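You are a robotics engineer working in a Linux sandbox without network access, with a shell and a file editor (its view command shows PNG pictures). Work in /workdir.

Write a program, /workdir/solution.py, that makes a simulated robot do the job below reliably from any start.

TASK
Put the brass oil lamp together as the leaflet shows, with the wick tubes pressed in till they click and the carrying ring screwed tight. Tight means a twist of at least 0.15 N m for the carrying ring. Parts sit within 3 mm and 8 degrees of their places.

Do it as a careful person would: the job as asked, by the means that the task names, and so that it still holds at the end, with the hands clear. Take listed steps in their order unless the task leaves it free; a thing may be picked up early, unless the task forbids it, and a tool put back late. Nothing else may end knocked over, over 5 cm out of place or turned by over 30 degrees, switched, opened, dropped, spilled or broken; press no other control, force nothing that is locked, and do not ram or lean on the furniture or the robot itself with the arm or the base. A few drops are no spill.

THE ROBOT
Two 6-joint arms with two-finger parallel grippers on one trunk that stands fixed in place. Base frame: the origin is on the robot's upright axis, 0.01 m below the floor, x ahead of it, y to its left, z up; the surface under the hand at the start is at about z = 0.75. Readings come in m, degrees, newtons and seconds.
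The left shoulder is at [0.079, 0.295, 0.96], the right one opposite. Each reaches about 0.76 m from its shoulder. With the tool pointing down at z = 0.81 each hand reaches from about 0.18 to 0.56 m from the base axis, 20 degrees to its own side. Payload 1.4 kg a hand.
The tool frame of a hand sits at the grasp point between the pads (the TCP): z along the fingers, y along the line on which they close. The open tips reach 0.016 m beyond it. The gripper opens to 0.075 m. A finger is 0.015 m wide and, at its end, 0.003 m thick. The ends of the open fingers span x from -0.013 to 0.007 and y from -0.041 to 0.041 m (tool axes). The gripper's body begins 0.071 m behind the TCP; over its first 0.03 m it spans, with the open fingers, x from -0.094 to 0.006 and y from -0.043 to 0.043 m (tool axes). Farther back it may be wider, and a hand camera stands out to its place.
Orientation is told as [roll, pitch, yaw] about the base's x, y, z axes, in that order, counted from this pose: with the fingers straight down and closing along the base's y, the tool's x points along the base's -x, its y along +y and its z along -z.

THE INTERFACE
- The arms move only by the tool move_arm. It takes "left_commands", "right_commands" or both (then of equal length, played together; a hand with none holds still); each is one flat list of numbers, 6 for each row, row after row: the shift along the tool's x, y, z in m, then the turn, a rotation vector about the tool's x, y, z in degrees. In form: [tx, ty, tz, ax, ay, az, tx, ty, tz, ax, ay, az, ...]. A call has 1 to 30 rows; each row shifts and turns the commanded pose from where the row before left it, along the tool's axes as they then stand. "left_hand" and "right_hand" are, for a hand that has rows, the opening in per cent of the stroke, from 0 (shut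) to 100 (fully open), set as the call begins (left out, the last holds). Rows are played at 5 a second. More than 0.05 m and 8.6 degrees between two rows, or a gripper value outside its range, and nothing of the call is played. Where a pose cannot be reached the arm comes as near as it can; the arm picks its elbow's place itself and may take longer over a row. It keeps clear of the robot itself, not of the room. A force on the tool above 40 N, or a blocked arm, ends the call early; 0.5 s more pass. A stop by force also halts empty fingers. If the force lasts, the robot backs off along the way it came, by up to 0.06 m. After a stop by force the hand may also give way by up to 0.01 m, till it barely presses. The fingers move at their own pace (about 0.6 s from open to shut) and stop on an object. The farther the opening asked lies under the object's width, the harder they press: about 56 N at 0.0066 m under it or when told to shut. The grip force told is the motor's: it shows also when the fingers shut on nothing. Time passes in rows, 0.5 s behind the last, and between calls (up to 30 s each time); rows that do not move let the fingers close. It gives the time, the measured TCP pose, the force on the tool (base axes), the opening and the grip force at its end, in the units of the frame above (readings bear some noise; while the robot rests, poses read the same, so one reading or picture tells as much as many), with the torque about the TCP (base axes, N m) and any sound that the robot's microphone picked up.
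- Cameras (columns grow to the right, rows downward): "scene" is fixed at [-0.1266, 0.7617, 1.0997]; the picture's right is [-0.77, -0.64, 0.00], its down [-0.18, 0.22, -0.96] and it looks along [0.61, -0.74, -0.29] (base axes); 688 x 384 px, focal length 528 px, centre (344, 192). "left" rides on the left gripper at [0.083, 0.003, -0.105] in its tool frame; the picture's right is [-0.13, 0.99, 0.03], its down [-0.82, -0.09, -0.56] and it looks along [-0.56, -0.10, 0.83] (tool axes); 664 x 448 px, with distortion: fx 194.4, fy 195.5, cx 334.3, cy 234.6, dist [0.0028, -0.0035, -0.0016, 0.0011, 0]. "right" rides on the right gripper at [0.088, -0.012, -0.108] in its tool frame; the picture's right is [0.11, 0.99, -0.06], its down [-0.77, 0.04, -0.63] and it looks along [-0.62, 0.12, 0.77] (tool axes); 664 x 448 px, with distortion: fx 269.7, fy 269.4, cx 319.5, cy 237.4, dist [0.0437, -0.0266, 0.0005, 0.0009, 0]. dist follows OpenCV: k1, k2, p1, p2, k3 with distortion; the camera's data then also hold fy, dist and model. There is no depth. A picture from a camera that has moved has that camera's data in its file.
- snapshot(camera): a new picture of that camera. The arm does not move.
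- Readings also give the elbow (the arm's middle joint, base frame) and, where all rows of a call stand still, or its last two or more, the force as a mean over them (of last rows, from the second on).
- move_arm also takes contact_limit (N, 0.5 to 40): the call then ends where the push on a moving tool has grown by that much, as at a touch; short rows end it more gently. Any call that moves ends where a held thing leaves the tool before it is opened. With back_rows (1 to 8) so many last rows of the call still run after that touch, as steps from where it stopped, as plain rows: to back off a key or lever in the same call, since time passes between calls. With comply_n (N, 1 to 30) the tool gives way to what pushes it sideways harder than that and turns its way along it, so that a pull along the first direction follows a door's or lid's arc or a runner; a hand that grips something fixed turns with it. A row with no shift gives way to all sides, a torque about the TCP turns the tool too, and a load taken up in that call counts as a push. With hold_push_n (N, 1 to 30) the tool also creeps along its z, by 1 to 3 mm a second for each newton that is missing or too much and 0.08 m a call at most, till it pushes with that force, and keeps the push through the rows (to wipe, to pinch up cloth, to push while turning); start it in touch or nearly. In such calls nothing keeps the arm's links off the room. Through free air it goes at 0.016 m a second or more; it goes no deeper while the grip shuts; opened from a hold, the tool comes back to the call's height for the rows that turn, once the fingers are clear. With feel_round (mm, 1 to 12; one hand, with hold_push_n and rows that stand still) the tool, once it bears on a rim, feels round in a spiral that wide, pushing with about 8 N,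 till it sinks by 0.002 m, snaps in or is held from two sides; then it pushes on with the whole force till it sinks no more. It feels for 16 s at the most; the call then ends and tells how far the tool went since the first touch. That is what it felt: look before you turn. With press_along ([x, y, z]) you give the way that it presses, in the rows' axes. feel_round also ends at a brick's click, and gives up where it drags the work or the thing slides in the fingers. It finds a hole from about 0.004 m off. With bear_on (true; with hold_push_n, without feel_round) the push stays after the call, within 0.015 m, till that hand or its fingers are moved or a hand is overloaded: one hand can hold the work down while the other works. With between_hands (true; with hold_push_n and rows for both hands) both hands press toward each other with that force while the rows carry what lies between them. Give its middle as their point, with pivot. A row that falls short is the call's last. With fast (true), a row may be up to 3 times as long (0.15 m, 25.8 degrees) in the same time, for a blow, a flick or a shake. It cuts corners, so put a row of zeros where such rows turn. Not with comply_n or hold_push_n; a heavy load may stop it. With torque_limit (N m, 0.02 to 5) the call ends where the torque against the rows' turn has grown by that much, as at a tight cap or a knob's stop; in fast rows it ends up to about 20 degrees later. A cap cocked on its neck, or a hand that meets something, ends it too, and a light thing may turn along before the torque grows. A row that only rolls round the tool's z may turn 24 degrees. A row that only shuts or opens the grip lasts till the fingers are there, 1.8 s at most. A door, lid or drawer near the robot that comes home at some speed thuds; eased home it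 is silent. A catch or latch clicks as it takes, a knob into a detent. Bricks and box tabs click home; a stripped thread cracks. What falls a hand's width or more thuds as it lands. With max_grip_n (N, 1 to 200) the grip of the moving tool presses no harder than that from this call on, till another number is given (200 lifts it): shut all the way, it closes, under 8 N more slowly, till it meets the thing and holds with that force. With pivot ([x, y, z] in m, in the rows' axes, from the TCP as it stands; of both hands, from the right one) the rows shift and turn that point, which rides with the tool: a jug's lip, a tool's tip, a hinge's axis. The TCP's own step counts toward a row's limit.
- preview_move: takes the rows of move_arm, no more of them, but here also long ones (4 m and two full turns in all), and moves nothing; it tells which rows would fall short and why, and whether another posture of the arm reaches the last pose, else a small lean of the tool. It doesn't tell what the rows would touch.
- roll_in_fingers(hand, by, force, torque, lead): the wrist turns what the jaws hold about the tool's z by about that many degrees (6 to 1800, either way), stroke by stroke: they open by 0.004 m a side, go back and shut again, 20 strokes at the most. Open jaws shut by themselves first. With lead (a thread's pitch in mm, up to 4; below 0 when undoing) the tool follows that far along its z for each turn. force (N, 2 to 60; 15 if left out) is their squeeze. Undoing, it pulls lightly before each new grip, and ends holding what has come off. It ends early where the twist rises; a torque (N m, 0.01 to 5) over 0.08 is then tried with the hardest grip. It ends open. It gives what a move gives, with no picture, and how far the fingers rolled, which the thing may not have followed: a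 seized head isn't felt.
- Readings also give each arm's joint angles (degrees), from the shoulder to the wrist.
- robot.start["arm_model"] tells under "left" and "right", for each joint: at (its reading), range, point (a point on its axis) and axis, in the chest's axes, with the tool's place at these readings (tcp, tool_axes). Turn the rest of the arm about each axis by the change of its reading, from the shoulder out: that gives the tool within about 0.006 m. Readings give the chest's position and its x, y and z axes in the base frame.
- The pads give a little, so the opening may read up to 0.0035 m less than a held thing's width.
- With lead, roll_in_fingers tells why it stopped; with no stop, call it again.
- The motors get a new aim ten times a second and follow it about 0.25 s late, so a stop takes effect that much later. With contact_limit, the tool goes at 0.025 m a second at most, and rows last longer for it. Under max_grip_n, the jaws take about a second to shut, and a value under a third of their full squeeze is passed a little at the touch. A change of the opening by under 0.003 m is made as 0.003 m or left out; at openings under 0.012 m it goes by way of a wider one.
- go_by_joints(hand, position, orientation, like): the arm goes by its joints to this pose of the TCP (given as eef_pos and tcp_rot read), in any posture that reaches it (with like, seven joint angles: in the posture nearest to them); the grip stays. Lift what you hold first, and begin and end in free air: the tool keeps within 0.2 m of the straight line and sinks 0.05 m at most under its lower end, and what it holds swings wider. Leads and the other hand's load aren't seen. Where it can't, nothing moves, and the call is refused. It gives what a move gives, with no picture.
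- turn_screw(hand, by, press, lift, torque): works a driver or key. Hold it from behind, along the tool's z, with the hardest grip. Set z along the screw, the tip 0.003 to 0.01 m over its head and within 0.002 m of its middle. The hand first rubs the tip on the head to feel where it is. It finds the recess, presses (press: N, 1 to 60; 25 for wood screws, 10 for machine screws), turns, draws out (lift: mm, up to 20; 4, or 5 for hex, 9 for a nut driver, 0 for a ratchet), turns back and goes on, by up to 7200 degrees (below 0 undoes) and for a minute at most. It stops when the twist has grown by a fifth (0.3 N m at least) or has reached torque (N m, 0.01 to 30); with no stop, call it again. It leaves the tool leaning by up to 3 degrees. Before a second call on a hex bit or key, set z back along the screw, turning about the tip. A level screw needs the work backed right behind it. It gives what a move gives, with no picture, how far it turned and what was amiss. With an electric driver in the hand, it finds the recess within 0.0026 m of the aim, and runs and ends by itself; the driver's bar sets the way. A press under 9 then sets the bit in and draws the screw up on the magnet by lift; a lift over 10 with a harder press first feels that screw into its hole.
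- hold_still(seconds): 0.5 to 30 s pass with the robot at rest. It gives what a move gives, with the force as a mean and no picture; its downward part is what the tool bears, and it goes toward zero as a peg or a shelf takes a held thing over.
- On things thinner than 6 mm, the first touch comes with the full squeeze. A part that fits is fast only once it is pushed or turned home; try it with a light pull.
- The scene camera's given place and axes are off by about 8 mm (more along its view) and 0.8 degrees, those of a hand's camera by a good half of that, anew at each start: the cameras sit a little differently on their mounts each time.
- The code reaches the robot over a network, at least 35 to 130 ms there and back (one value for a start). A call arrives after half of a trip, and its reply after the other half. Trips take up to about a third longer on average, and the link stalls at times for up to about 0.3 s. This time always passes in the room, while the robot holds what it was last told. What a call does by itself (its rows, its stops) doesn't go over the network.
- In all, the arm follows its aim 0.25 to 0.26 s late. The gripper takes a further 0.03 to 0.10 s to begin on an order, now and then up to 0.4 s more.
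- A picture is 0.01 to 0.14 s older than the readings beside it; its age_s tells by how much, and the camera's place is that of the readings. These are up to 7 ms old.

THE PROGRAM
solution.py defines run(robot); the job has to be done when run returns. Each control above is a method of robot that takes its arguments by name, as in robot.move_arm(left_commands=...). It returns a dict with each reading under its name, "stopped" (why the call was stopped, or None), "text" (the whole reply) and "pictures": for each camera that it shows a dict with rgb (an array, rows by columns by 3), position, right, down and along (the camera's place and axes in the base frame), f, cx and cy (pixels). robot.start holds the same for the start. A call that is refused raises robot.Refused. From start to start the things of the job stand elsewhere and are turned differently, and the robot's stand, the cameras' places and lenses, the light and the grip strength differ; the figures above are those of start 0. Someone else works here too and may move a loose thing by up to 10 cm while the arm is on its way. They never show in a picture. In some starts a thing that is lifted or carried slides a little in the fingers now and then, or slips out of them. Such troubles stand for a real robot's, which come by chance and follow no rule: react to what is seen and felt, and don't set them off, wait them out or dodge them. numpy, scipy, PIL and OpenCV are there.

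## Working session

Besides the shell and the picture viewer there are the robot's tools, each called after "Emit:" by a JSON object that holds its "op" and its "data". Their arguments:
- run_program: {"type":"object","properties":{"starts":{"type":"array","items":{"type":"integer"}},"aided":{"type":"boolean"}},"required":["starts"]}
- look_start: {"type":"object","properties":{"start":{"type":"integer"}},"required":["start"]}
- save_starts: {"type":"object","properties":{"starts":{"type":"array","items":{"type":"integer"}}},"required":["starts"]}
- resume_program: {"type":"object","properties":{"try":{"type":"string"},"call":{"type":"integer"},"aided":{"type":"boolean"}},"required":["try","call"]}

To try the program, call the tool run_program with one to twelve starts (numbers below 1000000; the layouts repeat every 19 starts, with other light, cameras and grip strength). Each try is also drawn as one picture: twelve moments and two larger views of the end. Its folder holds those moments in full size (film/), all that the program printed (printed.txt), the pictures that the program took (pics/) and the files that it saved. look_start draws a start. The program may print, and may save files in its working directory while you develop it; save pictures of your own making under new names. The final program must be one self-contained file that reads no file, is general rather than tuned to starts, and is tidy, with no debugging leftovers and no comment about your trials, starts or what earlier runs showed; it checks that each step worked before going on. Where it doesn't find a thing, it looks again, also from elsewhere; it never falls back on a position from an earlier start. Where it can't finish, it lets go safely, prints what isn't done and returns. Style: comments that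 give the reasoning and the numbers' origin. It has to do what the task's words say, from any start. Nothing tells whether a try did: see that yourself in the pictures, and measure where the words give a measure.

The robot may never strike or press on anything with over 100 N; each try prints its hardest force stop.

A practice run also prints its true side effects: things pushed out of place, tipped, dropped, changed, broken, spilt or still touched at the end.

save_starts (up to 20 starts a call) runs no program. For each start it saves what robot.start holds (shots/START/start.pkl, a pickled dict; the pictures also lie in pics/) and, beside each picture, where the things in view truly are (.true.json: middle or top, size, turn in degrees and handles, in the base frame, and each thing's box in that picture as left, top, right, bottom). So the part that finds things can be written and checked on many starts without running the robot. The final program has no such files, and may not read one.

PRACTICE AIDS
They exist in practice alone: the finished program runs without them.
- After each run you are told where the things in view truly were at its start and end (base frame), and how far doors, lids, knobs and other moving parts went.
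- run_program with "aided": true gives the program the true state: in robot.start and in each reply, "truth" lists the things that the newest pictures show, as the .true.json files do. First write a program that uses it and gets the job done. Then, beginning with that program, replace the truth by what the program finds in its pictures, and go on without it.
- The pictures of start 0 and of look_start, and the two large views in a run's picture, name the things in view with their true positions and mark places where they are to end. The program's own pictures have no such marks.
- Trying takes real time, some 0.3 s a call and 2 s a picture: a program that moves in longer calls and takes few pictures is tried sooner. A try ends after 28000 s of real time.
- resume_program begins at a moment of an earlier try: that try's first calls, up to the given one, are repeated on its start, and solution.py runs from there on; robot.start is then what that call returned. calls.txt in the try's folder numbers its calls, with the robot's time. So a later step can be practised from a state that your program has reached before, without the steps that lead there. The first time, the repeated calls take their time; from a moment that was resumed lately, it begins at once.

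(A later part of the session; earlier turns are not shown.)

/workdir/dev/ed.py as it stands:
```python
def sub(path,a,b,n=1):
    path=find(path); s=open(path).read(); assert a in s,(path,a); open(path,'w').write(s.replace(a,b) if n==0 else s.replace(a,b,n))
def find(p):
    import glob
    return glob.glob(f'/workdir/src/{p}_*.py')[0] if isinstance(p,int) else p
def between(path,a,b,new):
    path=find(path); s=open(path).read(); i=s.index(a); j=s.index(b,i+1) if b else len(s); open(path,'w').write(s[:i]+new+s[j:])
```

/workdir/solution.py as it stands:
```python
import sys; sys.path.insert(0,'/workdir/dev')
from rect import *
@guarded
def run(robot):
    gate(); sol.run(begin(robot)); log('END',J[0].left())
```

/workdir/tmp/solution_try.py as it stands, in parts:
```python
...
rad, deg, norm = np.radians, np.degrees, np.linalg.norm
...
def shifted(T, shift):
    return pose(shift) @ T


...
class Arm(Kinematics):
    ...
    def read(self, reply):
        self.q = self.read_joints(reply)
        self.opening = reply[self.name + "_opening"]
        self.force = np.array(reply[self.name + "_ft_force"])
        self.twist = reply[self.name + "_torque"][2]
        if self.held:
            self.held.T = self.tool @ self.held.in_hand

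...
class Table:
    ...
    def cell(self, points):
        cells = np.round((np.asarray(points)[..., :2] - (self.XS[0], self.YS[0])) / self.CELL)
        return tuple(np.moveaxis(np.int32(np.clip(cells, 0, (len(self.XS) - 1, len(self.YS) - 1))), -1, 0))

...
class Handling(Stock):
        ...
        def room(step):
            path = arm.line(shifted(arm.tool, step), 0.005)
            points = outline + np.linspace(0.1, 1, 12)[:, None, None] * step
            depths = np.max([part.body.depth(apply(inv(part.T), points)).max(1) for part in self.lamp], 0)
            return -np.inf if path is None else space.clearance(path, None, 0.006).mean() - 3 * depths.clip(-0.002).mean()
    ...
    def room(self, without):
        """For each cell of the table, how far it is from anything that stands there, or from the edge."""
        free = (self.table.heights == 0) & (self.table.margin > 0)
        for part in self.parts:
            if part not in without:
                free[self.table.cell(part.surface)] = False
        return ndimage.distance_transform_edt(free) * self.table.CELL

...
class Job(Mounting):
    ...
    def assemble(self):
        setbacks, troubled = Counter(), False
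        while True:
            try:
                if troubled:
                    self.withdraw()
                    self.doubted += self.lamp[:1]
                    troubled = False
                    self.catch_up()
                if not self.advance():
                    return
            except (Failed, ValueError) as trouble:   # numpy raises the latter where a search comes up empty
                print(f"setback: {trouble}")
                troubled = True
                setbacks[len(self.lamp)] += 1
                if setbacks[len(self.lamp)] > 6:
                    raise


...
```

```bash
cd /workdir && cat dev/build.py && python dev/build.py tmp/solution_try.py && awk 'length > 125 {print FNR": "length": "$0}' tmp/solution_try.py
```

```text
"""Concatenates src/*.py into one file without the development calls."""
import ast, glob, sys, re
def strip(text):
    lines=text.split('\n'); drop=set()
    for n in ast.walk(ast.parse(text)):
        if isinstance(n,ast.Expr) and isinstance(n.value,ast.Call) and isinstance(n.value.func,ast.Name) and n.value.func.id in('log','show','dump','checkpoint'):
            drop|=set(range(n.lineno-1,n.end_lineno))
    return '\n'.join(l for k,l in enumerate(lines) if k not in drop and not l.endswith('#dev'))
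text='\n\n\n'.join(strip(open(f).read()).strip('\n') for f in sorted(glob.glob('/workdir/src/*.py')))+'\n'
text=text.replace('"""\n\n\nimport','"""\nimport')
tree=ast.parse(text)
for f in ast.walk(tree):
    if isinstance(f,ast.FunctionDef):
        st={n.id for n in ast.walk(f) if isinstance(n,ast.Name) and isinstance(n.ctx,ast.Store)}|{a.arg for a in f.args.args}
        ld={n.id for n in ast.walk(f) if isinstance(n,ast.Name) and isinstance(n.ctx,ast.Load)}
        un=st-ld-{'_','self'}
        if un: print('unused in',f.name,un)
        if len(re.findall(r'\b'+f.name+r'\b',text))==1 and f.name not in('run','__init__'): print('unused function',f.name)
for n in set(re.findall(r'\b[A-Z][A-Z_]{2,}\b',text)):
    if len(re.findall(r'\b'+n+r'\b',text))==1 and not re.search(r'cv2\.'+n,text): print('unused constant',n)
for k,l in enumerate(text.split('\n')):
    if len(l)>128: print('long',k+1,len(l))
out=sys.argv[1] if len(sys.argv)>1 else '/workdir/tmp/built.py'
open(out,'w').write(text); print(out,text.count('\n'),'lines')
unused constant TCP
long 2340 130
long 2342 130
tmp/solution_try.py 2926 lines
423: 127:     return MM * np.array([r * heading(side * np.pi / 16) + z * Z for r, z in np.reshape(profile, (-1, 2)) for side in (-1, 1)])
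1380: 128:         spots = [self.spots[(labels == label).ravel() & (self.heights > 0.005).ravel()] for label in range(1, labels.max() + 1)]
1381: 128:         return [np.r_[s.mean(0), self.z + 0.008] for s in spots if 3 <= len(s) <= 80 and self.margin[self.cell(s)].min() > 0.01]
1475: 126:                 trial = nudged(T, np.random.randn(len(T), 6) * np.repeat([1, 2 / shape.radius], 3) * share * blur * self.CELL)
2074: 128:         return any(picking(self.space_at(arm, thing, **changes), thing, hold, *grips_on(thing, hold)).min(initial=99) < bearable
2198: 127:         ways = [np.cos(rise) * heading(toward) + np.sin(rise) * Z for toward, rise in grid(compass(16), rad([12, 25, 40, 65]))]
2340: 130:         arc = [shifted(tools, 0.1 * (1 - np.cos(a)) * ahead + (0.085 * np.sin(a) - 0.002) * Z) for a in rad([0, 30, 60, 90, 110])]
2342: 130:         costs = 30 * norm(landing[:, :2] - (0.4, 0), axis=1) - 100 * np.minimum(self.room([dish])[self.table.cell(landing)], 0.06)
2793: 126:         for group in filter(None, (self.mounted("font", "tube", "cap"), self.mounted("arm", "shield"), self.mounted("ring"))):
```

```bash
cd /workdir/dev && PYTHONPATH=. python - <<'EOF'
from ed import *
sub(70,'''        arc = [shifted(tools, 0.1 * (1 - np.cos(a)) * ahead + (0.085 * np.sin(a) - 0.002) * Z) for a in rad([0, 30, 60, 90, 110])]
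''','''        arc = [shifted(tools, 0.1 * (1 - np.cos(a)) * ahead + (0.085 * np.sin(a) - 0.002) * Z)
               for a in rad([0, 30, 60, 90, 110])]
''')
sub(70,'''        costs = 30 * norm(landing[:, :2] - (0.4, 0), axis=1) - 100 * np.minimum(self.room([dish])[self.table.cell(landing)], 0.06)
''','''        room = self.room([dish])[self.table.cell(landing)]
        costs = 30 * norm(landing[:, :2] - (0.4, 0), axis=1) - 100 * np.minimum(room, 0.06)
''')
sub(75,"if setbacks[len(self.lamp)] > 6:","if setbacks[len(self.lamp)] > 9:")
EOF
cd /workdir && python dev/build.py tmp/solution_try.py && sed -n 1,520p tmp/solution_try.py
```

```text
unused constant TCP
tmp/solution_try.py 2928 lines
"""Puts the brass oil lamp together.

The arms' readings are off by millimetres and degrees, while the rod has 0.4 mm of play in
the parts. So joints and hand cameras are first calibrated against the room's own features,
and the parts are found by fitting their outlines to pictures from several sides. The foot
is slid to where both hands reach it. One hand brings each part, the other watches from the
side, and both pictures steer it in. The tubes are pressed till the click is heard, and the
ring is turned till its twist is felt. Every part is checked in its seat; one that is moved,
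missed or dropped is sought and taken again.

Lengths are in metres and angles in radians, unless a comment says otherwise.
"""
import contextlib
import copy
import functools
import itertools
import re
from collections import Counter, namedtuple

import cv2
import numpy as np
from scipy import ndimage, sparse
from scipy.spatial import ConvexHull, cKDTree
from scipy.spatial.transform import Rotation

rad, deg, norm = np.radians, np.degrees, np.linalg.norm
X, Y, Z = np.eye(3)
MM = 0.001


class Failed(Exception):
    """A step did not work; the text says why."""


# ---------------------------------------------------------------- geometry
# A pose is a 4 by 4 matrix. Most helpers also take whole arrays of them.

def unit(v):
    return np.asarray(v, float) / np.maximum(norm(v, axis=-1, keepdims=True), 1e-12)


def cross(a, b):
    """np.cross without its overhead, for the inner loops."""
    return a[..., [1, 2, 0]] * b[..., [2, 0, 1]] - a[..., [2, 0, 1]] * b[..., [1, 2, 0]]


def spin(axis, angle):
    """The turn by an angle about a unit axis, as a pose."""
    K = np.zeros(np.shape(axis)[:-1] + (4, 4))
    K[..., :3, :3] = cross(np.eye(3), np.asarray(axis)[..., None, :])
    angle = np.asarray(angle)[..., None, None]
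    return np.eye(4) + np.sin(angle) * K + (1 - np.cos(angle)) * (K @ K)


def rot(vector):
    return spin(unit(vector), norm(vector, axis=-1))[..., :3, :3]


def rotvec(R):
    return Rotation.from_matrix(R).as_rotvec()


def pose(p=(0, 0, 0), R=np.eye(3)):
    T = np.zeros(np.broadcast_shapes(np.shape(p)[:-1], np.shape(R)[:-2]) + (4, 4))
    T[..., :3, :3], T[..., :3, 3], T[..., 3, 3] = R, p, 1
    return T


def inv(T):
    R = np.swapaxes(T[..., :3, :3], -1, -2)
    return pose(-(R @ T[..., :3, 3:])[..., 0], R)


def apply(T, points):
    """One point, or each row of points, moved by each pose."""
    points = np.asarray(points, float)
    shift = T[..., None, :3, 3] if points.ndim > 1 else T[..., :3, 3]
    return points @ np.swapaxes(T[..., :3, :3], -1, -2) + shift


def shifted(T, shift):
    return pose(shift) @ T


def nudged(T, step):
    """T after a shift step[:3] and a turn step[3:] about its own origin."""
    return pose(T[..., :3, 3] + step[..., :3], rot(step[..., 3:]) @ T[..., :3, :3])


def step_between(A, B):
    """The step with which nudged() takes A to B."""
    return np.r_[B[:3, 3] - A[:3, 3], rotvec(B[:3, :3] @ A[:3, :3].T)]


def turned(T, vector, about):
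    return pose(about, rot(vector)) @ pose(-np.asarray(about)) @ T


def swing(a, b):
    """The shortest turn, as a vector, that takes direction a to direction b."""
    axis = np.cross(a, b)
    return unit(axis + 1e-9 * np.cross(a, X + 0.3 * Y)) * np.arctan2(norm(axis), np.dot(a, b))


def heading(angle):
    return np.stack([np.cos(angle), np.sin(angle), 0 * np.asarray(angle)], -1)


def azimuth(v):
    return np.arctan2(v[..., 1], v[..., 0])


def wrap(angle, period=2 * np.pi):
    return (angle + period / 2) % period - period / 2


def compass(count):
    return np.arange(count) * 2 * np.pi / count


def grid(*ranges):
    """Every combination of the ranges' values, one in each row."""
    return np.stack(np.meshgrid(*ranges, indexing="ij"), -1).reshape(-1, len(ranges)).astype(float)


# -------------------------------------------------------------- kinematics

DOWN = np.diag([-1.0, 1.0, -1.0])   # the tool's axes at orientation [0, 0, 0]
MOVING = [0, 1, 3, 4, 5, 6]         # the third of the seven joints is locked
STROKE = 0.075
PARK = rad([-38, -5, 97, 78, 90, 0])   # high and to the arm's own side
JOINT_COST = np.array([1, 1, 0.8, 0.5, 0.5, 0.4])

# How the true arm differs from its readings: (usual value, spread) in rad, m
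# and N m. The calibration finds this robot's own values.
ERRORS = {
    "zero": ([0] * 6, [.005, .006, .006, .06, .05, .06]),                   # each joint's
    "mount": ([0] * 6, [.004] * 3 + [.006] * 3),                            # the camera's
    "flex": ([0, .0007, .0003, .0053, .0125, 0], [0, .0002, .0005, .001, .002, 0]),
    "play": ([.0028, .001, .0005, .0008, .0015, .0012], [.0003] + [.0002] * 5),
    "flop": ([0, .002, 0, .0018, .0007, 0], [0, 0, 0, .0003, .0003, 0]),    # play taken up by weight
    "base": ([0] * 6, [.01] * 3 + [.012] * 3),                              # the whole arm's
}
ERROR_MEAN, ERROR_SPREAD = (np.array([e[k] for e in ERRORS.values()], float) for k in (0, 1))


def hand_pose(place, toward, lean, roll=0.0):
    """Fingers leaning from straight down toward an azimuth, the camera behind and below."""
    return pose(place) @ spin(Z, toward) @ spin(-Y, lean) @ pose(R=DOWN) @ spin(Z, roll)


class Kinematics:
    """One arm's geometry, as read and as it truly is. Lengths are those of its arm_model."""

    UPPER, FORE, CRANK, WRIST, TOOL, ASIDE = 0.264, 0.245, 0.06, 0.074, 0.1663, 0.044
    FLANGE = np.array([[0, 0, 1.0], [0, 1, 0], [-1, 0, 0]])

    def __init__(self, name, start):
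        model = start["arm_model"][name]
        self.name = name
        self.sign = np.sign(model["axis"][0][2])
        self.root = np.r_[model["point"][0][:2], 0] + np.round(start["chest position"], 3)
        self.low, self.high = rad(model["range"])[MOVING].T
        self.errors = ERROR_MEAN.copy()
        self.level = np.eye(4)   # from the calibration's frame to one whose z is square to the table
        self.mount = inv(self.read_pose(start)) @ picture_pose(start["pictures"][name])

    def read_pose(self, reply):
        R = Rotation.from_euler("xyz", reply[self.name + "_tcp_rot"], degrees=True).as_matrix()
        return pose(reply[self.name + "_eef_pos"], R @ DOWN)

    def read_joints(self, reply):
        """The joint readings (told to 0.1 degrees) sharpened by the tool's (to 0.1 mm)."""
        q = rad(reply[self.name + "_joint angles"])[MOVING]
        weight = 1 / np.repeat([1e-4, 7e-4], 3) ** 2
        J = self.jacobian(q)
        miss = step_between(self.forward(q), self.read_pose(reply))
        return q + np.linalg.solve(J.T * weight @ J + np.eye(6) / 5.5e-4 ** 2, J.T @ (weight * miss))

    def chain(self, q):
        """A point on each joint's axis, these axes, and the tool's pose."""
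        s = self.sign
        local = np.array([s * Z, Y, Y, Y, -s * Z, s * X])
        links = spin(local, q - np.array([0, 0, 1, 0, 1, 0]) * np.pi / 2)
        links[..., :3, 3] = [self.root, 0.02 * X, self.UPPER * Z, (self.FORE, 0, self.CRANK), self.WRIST * X, 0 * X]
        for k in range(1, 6):
            links[..., k, :, :] = links[..., k - 1, :, :] @ links[..., k, :, :]
        tool = links[..., 5, :, :] @ pose((self.TOOL, 0, -self.ASIDE), self.FLANGE)
        return links[..., :3, 3], (links[..., :3, :3] @ local[..., None])[..., 0], tool

    def forward(self, q):
        return self.chain(q)[2]

    def jacobian(self, q, point=(0, 0, 0)):
        """How a point of the tool shifts, and the tool turns, with each joint."""
        points, axes, T = self.chain(q)
        return np.swapaxes(np.concatenate([cross(axes, apply(T, [point]) - points), axes], -1), -1, -2)

    def inverse(self, T):
        """Joint angles (elbow up) of a faultless arm for a pose; NaN beyond its length."""
        s = self.sign
        wrist = apply(T, (-self.ASIDE, 0, -self.TOOL)) - self.root
        turn = azimuth(wrist)
        T = spin(Z, -turn) @ T
        dip, side = np.arctan2(-T[..., 2, 2], T[..., 0, 2]), np.arcsin(np.clip(T[..., 1, 2], -1, 1))
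        out = norm(wrist[..., :2], axis=-1) - 0.02 - self.WRIST * np.cos(dip)
        up = wrist[..., 2] + self.WRIST * np.sin(dip)
        fore = np.hypot(self.FORE, self.CRANK)
        c = (out ** 2 + up ** 2 - self.UPPER ** 2 - fore ** 2) / (2 * self.UPPER * fore)
        bend = np.arccos(np.where(np.abs(c) <= 1, c, np.nan))
        q2 = np.arctan2(out, up) - np.arctan2(fore * np.sin(bend), self.UPPER + fore * c)
        q3 = bend + np.arctan2(self.CRANK, self.FORE)
        roll = spin(Z, -side) @ spin(Y, -dip) @ T
        return np.stack([s * turn, q2, q3, dip - q2 - q3 + np.pi / 2, np.pi / 2 - s * side,
                         s * np.arctan2(roll[..., 2, 1], roll[..., 1, 1])], -1)

    def gravity(self, q):
        """The joints' torques from the links' weights (kg, typical of an arm of this size)."""
        points, axes, T = self.chain(q)
        masses = np.array([1.47, 0.98, 0.47, 0.4, 0.6])
        ends = np.concatenate([points[..., 2:5, :], points[..., 4:, :] + 0.1 * T[..., None, :3, 2]], -2)
        centres = points[..., 1:, :] + np.c_[[.5, .5, .8, .35, .75]] * (ends - points[..., 1:, :])
        levers = cross(axes[..., None, :], centres[..., None, :, :] - points[..., None, :])[..., 2]
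        return -9.81 * np.triu(levers, -1) @ masses

    def by_base(self, q):
        """How the whole arm's error shows in the joints: to first order, and 0.14 rad at most."""
        J = self.jacobian(q)
        motion = np.zeros(J.shape) + np.eye(6)
        motion[..., :3, 3:] = cross(self.forward(q)[..., None, :3, 3] - (0.4, 0, 0.9), np.eye(3))
        Jt = np.swapaxes(J, -1, -2)
        effect = np.linalg.solve(Jt @ J + 1e-6 * np.eye(6), Jt @ motion)
        return effect / np.maximum(1, np.abs(effect @ self.errors[5]).max(-1) / 0.14)[..., None, None]

    def offsets(self, q, slack=0.0):
        """True joint angles less the readings q. slack (-1 to 1) is each gear's place in its play."""
        zero, _, flex, play, flop, base = self.errors
        torque = self.gravity(q)
        return zero + flex * torque + flop * np.tanh(torque / 0.02) - play * slack + self.by_base(q) @ base

    def true_pose(self, q, slack=0.0):
        return self.level @ self.forward(q + self.offsets(q, slack))

    def camera_mount(self):
        return nudged(self.mount, self.errors[1])

    def camera_model(self, q, slack, extra=0.0):
        """The camera's true pose, and its derivatives by the errors and by extra joint offsets."""
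        true, mount, torque = q + self.offsets(q, slack) + extra, self.camera_mount(), self.gravity(q)
        tool, J = self.level @ self.forward(true), self.jacobian(true, mount[:3, 3])
        by_errors = np.hstack([J, np.kron(np.eye(2), tool[:3, :3]), J * torque, -J * slack,
                               J * np.tanh(torque / 0.02), J @ self.by_base(q)])
        return tool @ mount, by_errors, J

    def joints_for(self, T, rounds=6):
        """The readings at which the tool is truly at T; NaN beyond the arm's length."""
        q = true = self.inverse(inv(self.level) @ T)
        for _ in range(rounds):
            q = true - self.offsets(np.nan_to_num(q, nan=1.0))
        return q

    def leeway(self, q):
        """How far the joints are from their ends. The elbow's end is taken well short of
        straight (14 degrees), where the arm would lose its way."""
        spare = np.minimum(q - np.maximum(self.low, [-9, -9, rad(26), -9, -9, -9]), self.high - q)
        return np.nan_to_num(spare.min(-1), nan=-1.0)

    def balls(self, q, hand):
        """Centres and radii of the hand's balls, and of some more that fill the links."""
        points, axes, T = self.chain(q + self.offsets(q))
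        shoulder, elbow, fore, wrist = (points[..., k:k + 1, :] for k in (1, 2, 3, 4))
        crank = elbow + self.CRANK * unit(self.CRANK * (fore - elbow) + self.FORE * cross(fore - elbow, axes[..., 2:3, :]))
        links = [shoulder + np.linspace(0.7, 1, 3)[:, None] * (elbow - shoulder),
                 crank + np.linspace(0.15, 1, 6)[:, None] * (fore - crank), wrist - 0.055 * self.sign * axes[..., 4:5, :]]
        centres = np.concatenate([apply(T, hand[:, :3])] + links, -2)
        return apply(self.level, centres), np.r_[hand[:, 3], np.full(10, 0.047)]


# ------------------------------------------------------------------ solids

class Solid:
    """A body made of convex lumps, each given by its corners."""

    def __init__(self, lumps):
        self.lumps = [np.asarray(lump, float) for lump in lumps]
        ends, sides, planes = [], [], []
        for lump in self.lumps:
            hull = ConvexHull(lump)
            face, corner = np.nonzero(hull.neighbors > np.arange(hull.nsimplex)[:, None])
            normals = hull.equations[np.c_[face, hull.neighbors[face, corner]], :3]
            bent = (normals[:, 0] * normals[:, 1]).sum(1) < 1 - 1e-7
            ends.append(lump[hull.simplices[face[:, None], (corner[:, None] + [1, 2]) % 3]][bent])
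            sides.append(normals[bent])
            planes.append(np.unique(hull.equations.round(7), axis=0))
        self.ends, self.sides, self.planes = (np.concatenate(a) for a in (ends, sides, planes))
        self.first = np.cumsum([0] + [len(p) for p in planes[:-1]])
        self.corners = np.vstack(self.lumps)
        self.middle = (self.corners.min(0) + self.corners.max(0)) / 2
        self.radius = norm(self.corners - self.middle, axis=1).max()

    def depth(self, points):
        """How deep points lie in the solid; below zero outside."""
        return -np.maximum.reduceat(points @ self.planes[:, :3].T + self.planes[:, 3], self.first, -1).min(-1)

    def first_hit(self, eye, points, skin=0.0):
        """Where rays from the eye (0) through points (1) enter the solid; inf if they pass it.
        The solid counts as thicker by skin."""
        hit = np.full(len(points), np.inf)
        near = norm(cross(unit(points - eye), self.middle - eye), axis=1) < self.radius + abs(skin)
        slope = np.float32((points[near] - eye) @ self.planes[:, :3].T + 1e-12)
        at = np.float32(skin - self.planes[:, :3] @ eye - self.planes[:, 3]) / slope
        enter = np.maximum.reduceat(np.where(slope < 0, at, 0), self.first, 1)
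        leave = np.minimum.reduceat(np.where(slope > 0, at, np.inf), self.first, 1)
        hit[near] = np.where(enter < leave, enter, np.inf).min(1)
        return hit

    def edges(self, eye, spacing):
        """Points on the rims and sharp creases that face the eye, hidden or not: their places,
        the edges' directions, the outward directions, and which of them are on rims."""
        facing = np.einsum("nka,na->nk", self.sides, eye - self.ends[:, 0]) > 0
        rim = facing[:, 0] != facing[:, 1]
        chosen = np.flatnonzero(rim | facing.all(1) & ((self.sides[:, 0] * self.sides[:, 1]).sum(1) < 0.5))
        along = self.ends[chosen, 1] - self.ends[chosen, 0]
        length = norm(cross(along, unit(eye - self.ends[chosen, 0])), axis=1) + 1e-9
        marks = np.arange(spacing / 2, length.sum(), spacing)
        k = np.searchsorted(length.cumsum(), marks)
        points = self.ends[chosen[k], 1] - along[k] * ((length.cumsum()[k] - marks) / length[k])[:, None]
        return points, unit(along[k]), unit(self.sides[chosen[k]].sum(1)), rim[chosen[k]]

    def surface(self):
        return thinned(np.vstack([face_points(lump) for lump in self.lumps]), 0.003)

    @functools.cache
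    def layer(self, gap):
        """Points that lie about this far off its faces, or under them."""
        points = np.vstack([p + gap * unit(p - p.mean(0)) for p in map(face_points, self.lumps)])
        return points[self.depth(points) < -gap / 2] if gap > 0 else points


def face_points(lump):
    """Points about 3 mm apart on a lump's faces."""
    triangles = lump[ConvexHull(lump).simplices]
    count = min(150, int(norm(triangles - np.roll(triangles, 1, 1), axis=2).max() / 0.002) + 2)
    shares = grid(np.arange(count + 1), np.arange(count + 1)) / count
    shares = np.c_[shares, 1 - shares.sum(1)][shares.sum(1) <= 1]
    return thinned(np.vstack([lump, (shares @ triangles).reshape(-1, 3)]), 0.003)


def thinned(points, spacing):
    cells = np.int64(np.floor(points / spacing)) @ [1, 2 ** 20, 2 ** 40]
    return points[np.unique(cells, return_index=True)[1]]


def picked(points, count):
    return points[np.linspace(0, len(points) - 1, count).astype(int)]


def lathed(*profile):
    """A lump turned about z from pairs of radius and height (mm)."""
    radii, heights = np.reshape(profile, (-1, 2)).T
    circle = heading(compass(4 * int(3 + np.sqrt(radii.max()))))
    return (radii[:, None, None] * circle + heights[:, None, None] * Z).reshape(-1, 3) * MM


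def block(xs, ys, zs):
    return grid(xs, ys, zs) * MM


# The gripper in tool axes (mm), measured in the other hand's pictures. A finger is a wedge:
# at each z it spans from its slanted back edge to x = 6, and has this thickness.
FINGER_Z, FINGER_BACK, FINGER_THICK = np.array(
    [(-66, -94, 25), (-53, -94, 24), (-33, -57, 15.5), (-10, -29, 6.5), (16, -5, 3)], float).T
FINGER = Solid([np.vstack([block((FINGER_BACK[i], 6), (0, FINGER_THICK[i]), [FINGER_Z[i]]) for i in (k, k + 1)])
                for k in range(4)])
FINGERS = FINGER, Solid([lump * (1, -1, 1) for lump in FINGER.lumps])
TIP, TIP_CORNERS = 0.016 * Z, block((-5, 6), (-4, 4), [16])   # the end of the closed fingers
PALM = Solid([block((-94, 6), (-43, 43), (-65, -87)), lathed(29, -87, 29, -200) - 0.044 * X])
CAMERA = Solid([block((-20, 88), (-5, 5), (-118, -128)), block((74, 102), (-12, 12), (-107, -135))])
# The robot's body in the base frame, as the scene camera shows it: the plate that bears the arms (its
# front in pieces, as a camera sees only some of it), the pole between them, and the shoulders.
STAND = Solid([block((90, 166), (y, y + 86), (750, 860)) for y in range(-430, 430, 86)]
              + [block((-100, 90), (-430, 430), (857, 860)), lathed(35, 860, 35, 1400) - 0.045 * X]
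              + [lathed(50, 860, 50, 1000) + (0.079, y, 0) for y in (-0.295, 0.295)])
OFF_LIMITS = thinned(STAND.surface, 0.005) + (0.015, 0, 0.012)   # the robot stops an arm this far from its body


def hand_solids(tool, opening):
    return [(FINGERS[0], tool @ pose(Y * opening / 2)), (FINGERS[1], tool @ pose(-Y * opening / 2)), (PALM, tool)]


def hand_balls(opening):
    """Balls (x, y, z, radius) that fill the hand, for keeping it clear of things."""
    finger = []
    for z in (14.5, 11, 7, 3, -2, -8, -14, -22, -32, -44, -56):
        r = np.interp(z, FINGER_Z, FINGER_THICK) / 2
        back = np.interp(z, FINGER_Z, FINGER_BACK) + r
        finger += [(x, 500 * opening + r, z, r) for x in np.linspace(back, 6 - r, int(-back / (2 + r)) + 2)]
    finger = np.array(finger)
    return MM * np.vstack([finger, finger * (1, -1, 1, 1),
                           grid(np.linspace(-85, -3, 5), np.linspace(-34, 34, 5), [-77], [12]),
                           grid([-44], [0], [-110, -140, -175], [32]),
                           grid(np.arange(-5, 70, 10), [0], [-123], [7]), [(88, 0, -121, 17), (-85, 0, -98, 18)]])


# ------------------------------------------------------------------- parts
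# Shapes in mm, measured in close-up pictures. Each stands on z = 0 as it does in the lamp.

def bore(radius, top):
    """A hole's mouth, as a plug that stands just proud so that its rim counts as an edge."""
    return lathed(radius, top - 2, radius, top + 0.03)


def piped(*stations):
    """Lumps of a bent bar in the x-z plane, from triples of x, z and radius."""
    ball = unit(np.delete(grid(*[(-1, 0, 1)] * 3), 13, 0)) * 1.04
    ends = [MM * (r * ball + (x, 0, z)) for x, z, r in np.reshape(stations, (-1, 3))]
    return [np.vstack(pair) for pair in zip(ends, ends[1:])]


def sector(*profile):
    """A sixteenth of a ring whose section is given by pairs of radius and height."""
    return MM * np.array([r * heading(side * np.pi / 16) + z * Z for r, z in np.reshape(profile, (-1, 2)) for side in (-1, 1)])


def repeated(lumps, count):
    return [apply(spin(Z, angle), lump) for angle in compass(count) for lump in lumps]


ROD_TOP, SPOUT, SPOUT_TOP, ARM_END, ARM_END_TOP = 204.8, 61.5, 31.2, 94.2, 17.3
DISH_FLOOR = (10, 10.5, 21, 39, 46, 49, 50), (19.5, 3, 3, 7, 13.7, 13.7, 0)   # radii, and heights there
SHIELD_PLATE = [(x * side, y, z) for x, z in ((9, 17), (22.5, 30), (24.7, 35), (24.7, 55.5), (23, 58), (0.7, 71))
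                for side in (-1, 1) for y in (-1.1, 1.1)]
LUMPS = {
    "foot": [lathed(68.5, 0, 69, 4, 60, 7.5), lathed(59.5, 6.6, 57.6, 12.8, 48.6, 15.2, 16.8, 21),
             lathed(16.7, 21, 14.9, 27.2), lathed(3.8, 26, 3.8, 186, 3.5, 202, 2.8, ROD_TOP)],
    "baluster": [lathed(13.8, 0, 13.7, 2.5, 9.2, 5.2), lathed(9, 5.2, 16.2, 12.4, 17.1, 15.7, 16.3, 23.3, 9, 35.3),
                 lathed(8.8, 32, 9.3, 38.6), lathed(9.2, 38.5, 12.8, 41.4, 12.8, 45), bore(4.1, 45)],
    "dish": [lathed(20.8, 0, 37, 4.4, 44.4, 7.7, 49, 13.7), lathed(10.4, 3, 10.4, 19.5), bore(4, 19.5)],
    "hollow dish": [lathed(20.8, 0, 24, 3), lathed(10.4, 3, 10.4, 19.5)]
    + repeated([sector(20.8, 0, 20.8, 3, 41, 6, 39, 8), sector(41, 6, 39, 8, 46, 13.7, 49, 13.7)], 16),
    "ball": [lathed(9.8, 0, 9.8, 21.5), lathed(9.8, 2, 13.9, 6.3, 13.9, 15.4, 10.5, 19.5), bore(4, 21.5)],
    "font": [lathed(16, 0, 24.9, 7.4, 28.1, 15.2, 28, 26.5, 21.9, 33), lathed(21.7, 31, 21.7, 37.1), bore(4, 37.1)]
    + repeated(piped(26, 12.7, 6.3, 45, 10.2, 5.4, 59, 16.2, 5)
               + [lump + SPOUT * MM * X for lump in (lathed(6, 12.2, 9, 18.2, 9, SPOUT_TOP), bore(4.8, SPOUT_TOP))], 4),
    "lid": [lathed(23.3, 0, 23.5, 2.4, 15.1, 7.6), lathed(16, 7, 14.3, 9.7, 8.8, 11.9),
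            lathed(8.8, 10, 8.8, 21.5), bore(4, 21.5)],
    "tube": [lathed(3.7, 0, 4.6, 1.6, 4.6, 11), lathed(8, 9.5, 8, 19.4), lathed(3.5, 18, 3.5, 28.2),
             lathed(2.6, 27, 2.6, 32.2)],
    "cap": [lathed(7.5, 0, 7.5, 13.9, 2.2, 23), lathed(2.2, 22.8, 3.3, 25.2, 2.5, 26.6, 0.7, 27.6)],
    "arm": [lathed(9.8, 24.3, 9.8, 42.1), bore(4, 42.1)]
    + repeated(piped(9, 30.3, 2.7, 37, 31.8, 2.7, 58, 20.8, 2.7, 72, 10.3, 2.7, 78, 8.8, 2.7, 88, 8.8, 2.7)
               + [block((ARM_END - w, ARM_END + w), (-w, w), zs) for w, zs in
                  ((7, (0, ARM_END_TOP)), (3.8, (15, ARM_END_TOP + 0.03)))], 2),
    "shield": [np.array(SHIELD_PLATE) * MM, block((-9, 9), (-5.4, 5.4), (13, 17)),
               block((-3.4, 3.4), (-3.4, 3.4), (0, 14))],
    "ring": [lathed(9.6, 0, 9.6, 3.8, 7.5, 6.8), lathed(7.5, 6.8, 8.9, 13.6, 4.8, 21.3)]
    + piped([(15.5 * np.sin(a), 34.9 - 15.5 * np.cos(a), 3.2) for a in np.linspace(0, 2 * np.pi, 17)]),
}
BRASS_UP_TO = {"foot": 0.027, "tube": 0.027}   # in m; above are the steel rod and the wick
# In kg, from the shapes' volumes of brass. The foot has 1.8 kg, of which the hand takes up only half.
MASS = {"foot": .9, "baluster": .23, "dish": .22, "ball": .09, "font": .36, "lid": .1, "tube": .025, "cap": .018,
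        "arm": .12, "shield": .05, "ring": .06}


@functools.cache
def shape_of(kind, scale):
    return Solid([lump * scale for lump in LUMPS[kind]])


class Thing:
    """One part of the lamp and where it is believed to be."""

    def __init__(self, kind, T, scale):
        self.kind, self.T, self.scale = kind, T, scale
        self.mass = MASS[kind] * scale ** 3
        # Once it is taken: its pose in the tool's frame, where it was, and the arm's posture just above that.
        self.in_hand = self.home = self.lifted = None

    @property
    def shape(self):
        return shape_of(self.kind, self.scale)

    @property
    def body(self):
        """The shape as it hides and hinders; for its outline the dish counts as filled."""
        return shape_of("hollow dish" if self.kind == "dish" else self.kind, self.scale)

    @property
    def middle(self):
        return apply(self.T, self.shape.middle)

    def at(self, x, y, z):
        """Where a point of its shape (mm) is."""
        return apply(self.T, np.array([x, y, z]) * MM * self.scale)

    @property
    def surface(self):
        return apply(self.T, self.body.surface)

    @property
    def core(self):
        """Some points just inside its brass."""
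        points = self.shape.layer(-1.5 * MM)
        return apply(self.T, picked(points[points[:, 2] < BRASS_UP_TO.get(self.kind, 1)], 160))

    @property
    def lowest(self):
        return apply(self.T, self.shape.corners)[:, 2].min()


# ---------------------------------------------------------------- pictures

def picture_pose(picture):
    u, _, v = np.linalg.svd(np.array([picture[k] for k in ("right", "down", "along")], float).T)
    return pose(picture["position"], u @ v)


def sample(image, pixels):
    """The image's values at any array of pixel positions."""
```

```bash
cd /workdir && python dev/build.py /workdir/solution.py && cp solution.py tmp/solution_058.py && rm -rf tmp/src_058 && cp -r src tmp/src_058 && grep -n -E "\blog\(|\bshow\(|\bdump\(|checkpoint|#dev|open\(|pickle|truth|__import__|start [0-9]|run [0-9]{2}|TODO|XXX|trial run|earlier" solution.py; python -c "
import ast,sys
ast.parse(open('/workdir/solution.py').read())
import importlib.util
s=importlib.util.spec_from_file_location('s','/workdir/solution.py');m=importlib.util.module_from_spec(s);s.loader.exec_module(m);print('ok',m.run)
"; python -m pyflakes solution.py 2>/dev/null | head; grep -n "print(" solution.py; df -h /workdir | tail -1; free -m
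```

```text
unused constant TCP
/workdir/solution.py 2928 lines
555:        r, g, b = np.moveaxis(np.log((colours + np.float32(4)) / np.float32(self.arm.table_colour + 4)), -1, 0)
1535:    _, g, b = np.log(colours + 0.05).T
1566:    """Leaves out the guesses that are turned almost like an earlier one."""
1621:    around = sample(free * np.log(tones[..., 1] + 4), view.project((dish.T @ turns @ pose(spots))[..., :3, 3]))
1767:        cost = strain(arm, q) + 0.8 * norm((q - arm.q) * JOINT_COST, axis=1) - np.log(np.linalg.det(known + knowledge(eyes)))
ok <function run at 0x7fe0e43de660>
2750:                print(f"setback: {trouble}")
2910:                print(f"setback: {trouble}")
2922:        print("the lamp is put together" if job.arm_askew() < 8 else "not done: the shade arm has ended up askew")
2925:        print(f"given up, since {trouble}; not done: {', '.join(steps + job.left())}")
/dev/vda        252G   24G   58G  30% /
               total        used        free      shared  buff/cache   available
Mem:            3983         428        3354          13         458        3554
Swap:              0           0           0
```

Emit:
{"op": "run_program", "data": {"starts": [107,108,109,111,112,113]}}

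```text
start 107: the program ran to its end; ended at 1985 s after 1135 calls; force stops 0; side effects: none; picture: runs/058_start107/film.png
truly, at the start (base frame, m): lamp foot middle [0.529, 0.039, 0.849], turned -84.0 degrees; brass baluster middle [0.67, -0.035, 0.769], turned -102.0 degrees; drip dish middle [0.563, 0.255, 0.756], turned -121.0 degrees; ribbed ball middle [0.368, 0.12, 0.757], turned 11.0 degrees; four-spout oil font middle [0.417, -0.166, 0.765], turned -6.0 degrees; font lid middle [0.58, -0.152, 0.757], turned -179.0 degrees; snuffer cap middle [0.311, 0.389, 0.76], turned 51.0 degrees; snuffer cap middle [0.486, 0.453, 0.76], turned 119.0 degrees; snuffer cap middle [0.3, 0.326, 0.76], turned 8.0 degrees; snuffer cap middle [0.362, -0.038, 0.76], turned 119.0 degrees; shade arm middle [0.727, -0.091, 0.768], turned 178.0 degrees; brass shield middle [0.443, -0.292, 0.789], turned -90.0 degrees; brass shield middle [0.502, -0.29, 0.789], turned -178.0 degrees; wick tube middle [0.506, 0.374, 0.755], turned 127.0 degrees; wick tube middle [0.598, 0.371, 0.755], turned -23.0 degrees; wick tube middle [0.35, 0.068, 0.755], turned 71.0 degrees
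truly, at the end (base frame, m): lamp foot middle [0.403, -0.159, 0.849], turned -102.0 degrees; brass baluster middle [0.402, -0.159, 0.797], turned -131.0 degrees; drip dish middle [0.403, -0.159, 0.829], turned 145.0 degrees; ribbed ball middle [0.403, -0.159, 0.85], turned 13.0 degrees; four-spout oil font middle [0.402, -0.16, 0.879], turned 22.0 degrees; font lid middle [0.402, -0.16, 0.909], turned 172.0 degrees; snuffer cap middle [0.346, -0.135, 0.916], turned 60.0 degrees; snuffer cap middle [0.427, -0.103, 0.916], turned 72.0 degrees; snuffer cap middle [0.379, -0.216, 0.916], turned 28.0 degrees; snuffer cap middle [0.459, -0.184, 0.916], turned 95.0 degrees; shade arm middle [0.402, -0.16, 0.916], turned 113.0 degrees; brass shield middle [0.365, -0.073, 0.933], turned -67.0 degrees; brass shield middle [0.44, -0.247, 0.933], turned -68.0 degrees; wick tube middle [0.426, -0.103, 0.899], turned 127.0 degrees; wick tube middle [0.346, -0.135, 0.899], turned 139.0 degrees; wick tube middle [0.458, -0.184, 0.899], turned 113.0 degrees
the lamp is put together

start 108: the program ran to its end; ended at 1949 s after 1164 calls; force stops 0; side effects: none; picture: runs/058_start108/film.png
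truly, at the start (base frame, m): lamp foot middle [0.534, -0.019, 0.835], turned -121.0 degrees; brass baluster middle [0.651, -0.224, 0.755], turned 70.0 degrees; drip dish middle [0.62, 0.136, 0.742], turned 109.0 degrees; ribbed ball middle [0.436, -0.452, 0.743], turned -96.0 degrees; four-spout oil font middle [0.349, -0.062, 0.751], turned -99.0 degrees; font lid middle [0.415, 0.031, 0.743], turned 152.0 degrees; snuffer cap middle [0.42, 0.272, 0.746], turned 66.0 degrees; snuffer cap middle [0.363, 0.06, 0.746], turned -84.0 degrees; snuffer cap middle [0.345, 0.208, 0.746], turned -173.0 degrees; snuffer cap middle [0.636, -0.085, 0.746], turned -46.0 degrees; shade arm middle [0.431, -0.209, 0.754], turned 5.0 degrees; brass shield middle [0.417, -0.333, 0.775], turned 180.0 degrees; brass shield middle [0.477, -0.333, 0.775], turned 7.0 degrees; wick tube middle [0.47, 0.095, 0.741], turned -19.0 degrees; wick tube middle [0.332, 0.138, 0.741], turned -43.0 degrees; wick tube middle [0.589, 0.276, 0.741], turned 50.0 degrees
truly, at the end (base frame, m): lamp foot middle [0.401, -0.112, 0.835], turned -115.0 degrees; brass baluster middle [0.402, -0.112, 0.783], turned 143.0 degrees; drip dish middle [0.401, -0.112, 0.815], turned 66.0 degrees; ribbed ball middle [0.401, -0.112, 0.836], turned -38.0 degrees; four-spout oil font middle [0.401, -0.112, 0.866], turned -150.0 degrees; font lid middle [0.402, -0.112, 0.895], turned 136.0 degrees; snuffer cap middle [0.418, -0.053, 0.902], turned 36.0 degrees; snuffer cap middle [0.46, -0.129, 0.902], turned -108.0 degrees; snuffer cap middle [0.384, -0.172, 0.902], turned 125.0 degrees; snuffer cap middle [0.343, -0.096, 0.902], turned -36.0 degrees; shade arm middle [0.401, -0.112, 0.902], turned -60.0 degrees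; brass shield middle [0.354, -0.029, 0.919], turned 120.0 degrees; brass shield middle [0.448, -0.194, 0.919], turned -61.0 degrees; wick tube middle [0.417, -0.053, 0.886], turned 93.0 degrees; wick tube middle [0.46, -0.129, 0.886], turned 106.0 degrees; wick tube middle [0.342, -0.096, 0.886], turned 93.0 degrees
the lamp is put together

start 109: the program ran to its end; ended at 2335 s after 1354 calls; force stops 0; side effects: none; picture: runs/058_start109/film.png
truly, at the start (base frame, m): lamp foot middle [0.466, 0.017, 0.84], turned -89.0 degrees; brass baluster middle [0.597, 0.005, 0.76], turned -157.0 degrees; drip dish middle [0.487, 0.241, 0.748], turned -67.0 degrees; ribbed ball middle [0.437, 0.335, 0.749], turned -149.0 degrees; four-spout oil font middle [0.427, -0.194, 0.756], turned 113.0 degrees; font lid middle [0.317, -0.083, 0.749], turned -123.0 degrees; snuffer cap middle [0.33, 0.478, 0.751], turned -128.0 degrees; snuffer cap middle [0.496, 0.152, 0.751], turned -135.0 degrees; snuffer cap middle [0.522, 0.303, 0.745], turned -9.0 degrees; snuffer cap middle [0.431, 0.165, 0.751], turned 158.0 degrees; shade arm middle [0.709, -0.063, 0.759], turned -145.0 degrees; brass shield middle [0.497, -0.319, 0.78], turned -173.0 degrees; brass shield middle [0.556, -0.313, 0.78], turned -77.0 degrees; wick tube middle [0.502, 0.346, 0.746], turned 131.0 degrees; wick tube middle [0.205, 0.234, 0.746], turned 176.0 degrees; wick tube middle [0.354, 0.08, 0.746], turned 175.0 degrees
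truly, at the end (base frame, m): lamp foot middle [0.384, -0.061, 0.84], turned -88.0 degrees; brass baluster middle [0.384, -0.06, 0.788], turned -120.0 degrees; drip dish middle [0.383, -0.061, 0.82], turned -143.0 degrees; ribbed ball middle [0.384, -0.061, 0.841], turned -158.0 degrees; four-spout oil font middle [0.384, -0.061, 0.87], turned 118.0 degrees; font lid middle [0.384, -0.061, 0.9], turned -168.0 degrees; snuffer cap middle [0.402, -0.002, 0.907], turned 141.0 degrees; snuffer cap middle [0.325, -0.042, 0.907], turned 108.0 degrees; snuffer cap middle [0.442, -0.078, 0.907], turned 69.0 degrees; shade arm middle [0.383, -0.061, 0.907], turned -61.0 degrees; brass shield middle [0.337, 0.022, 0.924], turned 119.0 degrees; brass shield middle [0.429, -0.143, 0.924], turned -62.0 degrees; wick tube middle [0.402, -0.002, 0.89], turned 56.0 degrees; wick tube middle [0.326, -0.042, 0.89], turned 130.0 degrees; wick tube middle [0.365, -0.119, 0.89], turned -80.0 degrees; carrying ring middle [0.384, -0.061, 0.955], turned 162.0 degrees
setback: the left arm was stopped: stopped in row 5 (left hand): the held thing left the tool; the commanded pose is now the measured one
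setback: the baluster is not put in
setback: the left arm was stopped: stopped in row 6 (left hand): the held thing left the tool; the commanded pose is now the measured one
the lamp is put together

start 111: the program ran to its end; ended at 2101 s after 1260 calls; force stops 0; side effects: none; picture: runs/058_start111/film.png
truly, at the start (base frame, m): lamp foot middle [0.496, -0.051, 0.849], turned -10.0 degrees; brass baluster middle [0.32, -0.087, 0.77], turned 50.0 degrees; drip dish middle [0.512, 0.196, 0.758], turned 43.0 degrees; ribbed ball middle [0.324, -0.248, 0.759], turned 114.0 degrees; four-spout oil font middle [0.453, -0.238, 0.766], turned -93.0 degrees; font lid middle [0.65, -0.15, 0.759], turned 89.0 degrees; snuffer cap middle [0.548, 0.095, 0.762], turned -105.0 degrees; snuffer cap middle [0.428, 0.304, 0.762], turned -4.0 degrees; snuffer cap middle [0.569, 0.159, 0.755], turned -122.0 degrees; snuffer cap middle [0.371, -0.025, 0.762], turned -52.0 degrees; shade arm middle [0.644, -0.358, 0.769], turned 89.0 degrees; brass shield middle [0.388, -0.38, 0.79], turned -60.0 degrees; brass shield middle [0.436, -0.347, 0.79], turned 27.0 degrees; wick tube middle [0.475, 0.118, 0.756], turned 11.0 degrees; wick tube middle [0.285, 0.131, 0.756], turned 0.0 degrees; wick tube middle [0.516, 0.081, 0.756], turned 65.0 degrees
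truly, at the end (base frame, m): lamp foot middle [0.37, -0.069, 0.849], turned 3.0 degrees; brass baluster middle [0.37, -0.068, 0.797], turned 25.0 degrees; drip dish middle [0.37, -0.068, 0.829], turned -3.0 degrees; ribbed ball middle [0.37, -0.069, 0.85], turned 130.0 degrees; four-spout oil font middle [0.37, -0.068, 0.879], turned -53.0 degrees; font lid middle [0.369, -0.069, 0.908], turned 98.0 degrees; snuffer cap middle [0.361, -0.127, 0.915], turned -144.0 degrees; snuffer cap middle [0.379, -0.008, 0.915], turned -42.0 degrees; snuffer cap middle [0.31, -0.059, 0.915], turned -120.0 degrees; snuffer cap middle [0.429, -0.077, 0.915], turned -40.0 degrees; shade arm middle [0.37, -0.069, 0.915], turned 126.0 degrees; brass shield middle [0.314, 0.006, 0.932], turned -54.0 degrees; brass shield middle [0.425, -0.144, 0.932], turned 125.0 degrees; wick tube middle [0.378, -0.009, 0.899], turned 88.0 degrees; wick tube middle [0.31, -0.06, 0.899], turned -56.0 degrees; wick tube middle [0.361, -0.128, 0.899], turned 132.0 degrees
the lamp is put together

start 112: the program ran to its end; ended at 2306 s after 1365 calls; force stops 0; side effects: lamp wick3 on the floor; picture: runs/058_start112/film.png
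truly, at the start (base frame, m): lamp foot middle [0.574, -0.169, 0.844], turned -176.0 degrees; brass baluster middle [0.626, 0.206, 0.767], turned 123.0 degrees; drip dish middle [0.669, 0.086, 0.755], turned -27.0 degrees; ribbed ball middle [0.717, -0.114, 0.756], turned 124.0 degrees; four-spout oil font middle [0.412, -0.077, 0.764], turned -122.0 degrees; font lid middle [0.724, -0.313, 0.756], turned 175.0 degrees; snuffer cap middle [0.376, 0.186, 0.759], turned -149.0 degrees; snuffer cap middle [0.568, 0.36, 0.759], turned -154.0 degrees; snuffer cap middle [0.519, 0.225, 0.774], turned -105.0 degrees; snuffer cap middle [0.43, 0.177, 0.759], turned 174.0 degrees; shade arm middle [0.429, -0.314, 0.766], turned 147.0 degrees; brass shield middle [0.45, -0.452, 0.787], turned 180.0 degrees; brass shield middle [0.506, -0.445, 0.787], turned -173.0 degrees; wick tube middle [0.374, 0.02, 0.754], turned 134.0 degrees; wick tube middle [0.482, 0.364, 0.754], turned -59.0 degrees; wick tube middle [0.455, 0.244, 0.754], turned -13.0 degrees
truly, at the end (base frame, m): lamp foot middle [0.414, -0.076, 0.844], turned -177.0 degrees; brass baluster middle [0.414, -0.076, 0.794], turned 115.0 degrees; drip dish middle [0.414, -0.076, 0.825], turned -88.0 degrees; ribbed ball middle [0.414, -0.076, 0.845], turned 174.0 degrees; four-spout oil font middle [0.414, -0.075, 0.874], turned -149.0 degrees; font lid middle [0.724, -0.313, 0.756], turned 175.0 degrees; snuffer cap middle [0.376, 0.186, 0.759], turned -149.0 degrees; snuffer cap middle [0.568, 0.36, 0.759], turned -154.0 degrees; snuffer cap middle [0.519, 0.225, 0.774], turned -105.0 degrees; snuffer cap middle [0.43, 0.177, 0.759], turned 174.0 degrees; shade arm middle [0.429, -0.314, 0.766], turned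 147.0 degrees; brass shield middle [0.45, -0.452, 0.787], turned 180.0 degrees; brass shield middle [0.506, -0.445, 0.787], turned -173.0 degrees; wick tube middle [0.428, -0.018, 0.893], turned -166.0 degrees; wick tube middle [0.471, -0.09, 0.893], turned 109.0 degrees; wick tube middle [0.4, -0.133, 0.893], turned -99.0 degrees
setback: the left arm was stopped: stopped in row 6 (left hand): the held thing left the tool; the commanded pose is now the measured one
setback: the tube is not put in
setback: no tube is to be found
setback: no tube is to be found
setback: no tube is to be found
setback: no tube is to be found
setback: no tube is to be found
setback: no tube is to be found
setback: no tube is to be found
setback: no tube is to be found
setback: no tube is to be found
setback: no tube is to be found
given up, since no tube is to be found; not done: tube, cap, cap, cap, cap, lid, arm, ring, shield, shield

start 113: the program ran to its end; ended at 3335 s after 1968 calls; force stops 0; side effects: lamp shade2 on the floor; picture: runs/058_start113/film.png
truly, at the start (base frame, m): lamp foot middle [0.462, 0.01, 0.85], turned -97.0 degrees; brass baluster middle [0.513, 0.124, 0.771], turned 0.0 degrees; drip dish middle [0.504, 0.226, 0.759], turned -69.0 degrees; ribbed ball middle [0.325, 0.041, 0.76], turned 178.0 degrees; four-spout oil font middle [0.375, -0.174, 0.768], turned 6.0 degrees; font lid middle [0.478, 0.315, 0.76], turned 48.0 degrees; snuffer cap middle [0.52, 0.213, 0.767], turned -86.0 degrees; snuffer cap middle [0.642, 0.128, 0.763], turned -67.0 degrees; snuffer cap middle [0.604, 0.256, 0.763], turned 41.0 degrees; snuffer cap middle [0.267, 0.156, 0.763], turned 58.0 degrees; shade arm middle [0.532, -0.157, 0.77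], turned -94.0 degrees; brass shield middle [0.405, -0.368, 0.791], turned -46.0 degrees; brass shield middle [0.451, -0.333, 0.791], turned -144.0 degrees; wick tube middle [0.426, 0.263, 0.757], turned 81.0 degrees; wick tube middle [0.44, 0.115, 0.757], turned -48.0 degrees; wick tube middle [0.599, 0.201, 0.757], turned -101.0 degrees
truly, at the end (base frame, m): lamp foot middle [0.353, -0.149, 0.85], turned -104.0 degrees; brass baluster middle [0.353, -0.15, 0.798], turned -58.0 degrees; drip dish middle [0.353, -0.149, 0.83], turned -171.0 degrees; ribbed ball middle [0.353, -0.149, 0.85], turned -128.0 degrees; four-spout oil font middle [0.353, -0.149, 0.879], turned 26.0 degrees; font lid middle [0.353, -0.149, 0.908], turned -16.0 degrees; snuffer cap middle [0.333, -0.206, 0.915], turned -27.0 degrees; snuffer cap middle [0.297, -0.13, 0.915], turned -119.0 degrees; snuffer cap middle [0.373, -0.093, 0.915], turned 7.0 degrees; snuffer cap middle [0.409, -0.168, 0.915], turned -11.0 degrees; shade arm middle [0.353, -0.149, 0.915], turned -64.0 degrees; brass shield middle [0.393, -0.233, 0.932], turned -65.0 degrees; brass shield middle [0.346, -0.578, 0.013], turned -20.0 degrees; wick tube middle [0.41, -0.169, 0.899], turned 119.0 degrees; wick tube middle [0.333, -0.206, 0.899], turned 127.0 degrees; carrying ring middle [0.353, -0.149, 0.962], turned 60.0 degrees
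setback: the fingers missed the shield
setback: no shield is to be found
setback: no shield is to be found
setback: no shield is to be found
setback: no shield is to be found
setback: no shield is to be found
setback: no shield is to be found
setback: no shield is to be found
setback: no shield is to be found
setback: no shield is to be found
given up, since no shield is to be found; not done: shield
```

```bash
cd /workdir; ls runs/058_start113 runs/058_start113/film | head -40; ls runs/058_start113/pics | wc -l; grep -n -i -E "thud|left the tool|click" runs/058_start113/calls.txt | cut -c1-260 | head -20; head -c 1500 runs/058_start113/calls.txt
```

```text
runs/058_start113:
calls.txt
film
film.png
pics
printed.txt
solution.py

runs/058_start113/film:
00_0s.png
01_75s.png
02_140s.png
03_299s.png
04_598s.png
05_830s.png
06_1141s.png
07_1413s.png
08_1935s.png
09_2644s.png
10_2934s.png
11_3335s.png
1140
1 0.8 s go_by_joints
2 3.7 s move_arm
3 4.5 s go_by_joints
4 8.3 s move_arm
5 10.6 s move_arm
6 10.7 s snapshot
7 14.2 s move_arm
8 14.3 s snapshot
9 16.9 s move_arm
10 16.9 s snapshot
11 19.7 s move_arm
12 19.8 s snapshot
13 22.5 s move_arm
14 22.6 s snapshot
15 25.8 s move_arm
16 25.8 s snapshot
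17 28.6 s move_arm
18 28.6 s snapshot
19 31.2 s move_arm
20 31.2 s snapshot
21 34.0 s move_arm
22 34.1 s snapshot
23 38.0 s move_arm
24 38.1 s snapshot
25 41.7 s move_arm
26 41.7 s snapshot
27 44.7 s move_arm
28 44.8 s snapshot
29 48.5 s move_arm
30 48.6 s snapshot
31 50.8 s move_arm
32 50.8 s snapshot
33 53.6 s move_arm
34 53.8 s snapshot
35 56.8 s move_arm
36 56.8 s snapshot
37 59.2 s move_arm
38 59.3 s snapshot
39 63.0 s move_arm
40 63.1 s snapshot
41 65.7 s move_arm
42 65.7 s snapshot
43 68.5 s move_arm
44 68.5 s snapshot
45 71.3 s move_arm
46 71.4 s snapshot
47 74.5 s move_arm
48 74.6 s snapshot
49 77.4 s move_arm
50 77.4 s snapshot
51 80.0 s move_arm
52 80.0 s snapshot
53 82.8 s move_arm
54 82.8 s snapshot
55 86.8 s move_arm
56 86.9 s snapshot
57 90.4 s move_arm
58 90.5 s snapshot
59 93.5 s move_arm
60 93.5 s snapshot
61 97.3 s move_arm
62 97.3 s snapshot
63 99.5 s move_arm
64 99.6 s snapshot
65 102.3 s move_arm
66 102.4 s snapshot
67 105.3 s move_arm
68 105.4 s snapshot
69 118.7 s go_by_joints
70 122.5 s move_arm
71 122.5 s snapshot
72 123.6 s go_by_joints
73 129.0 s move_arm
74 129.1 s snapshot
75 130.0 s go_by_joints
76 133.0 s move_arm
77 133.0 s snapshot
78 134.8 s go_by_
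```

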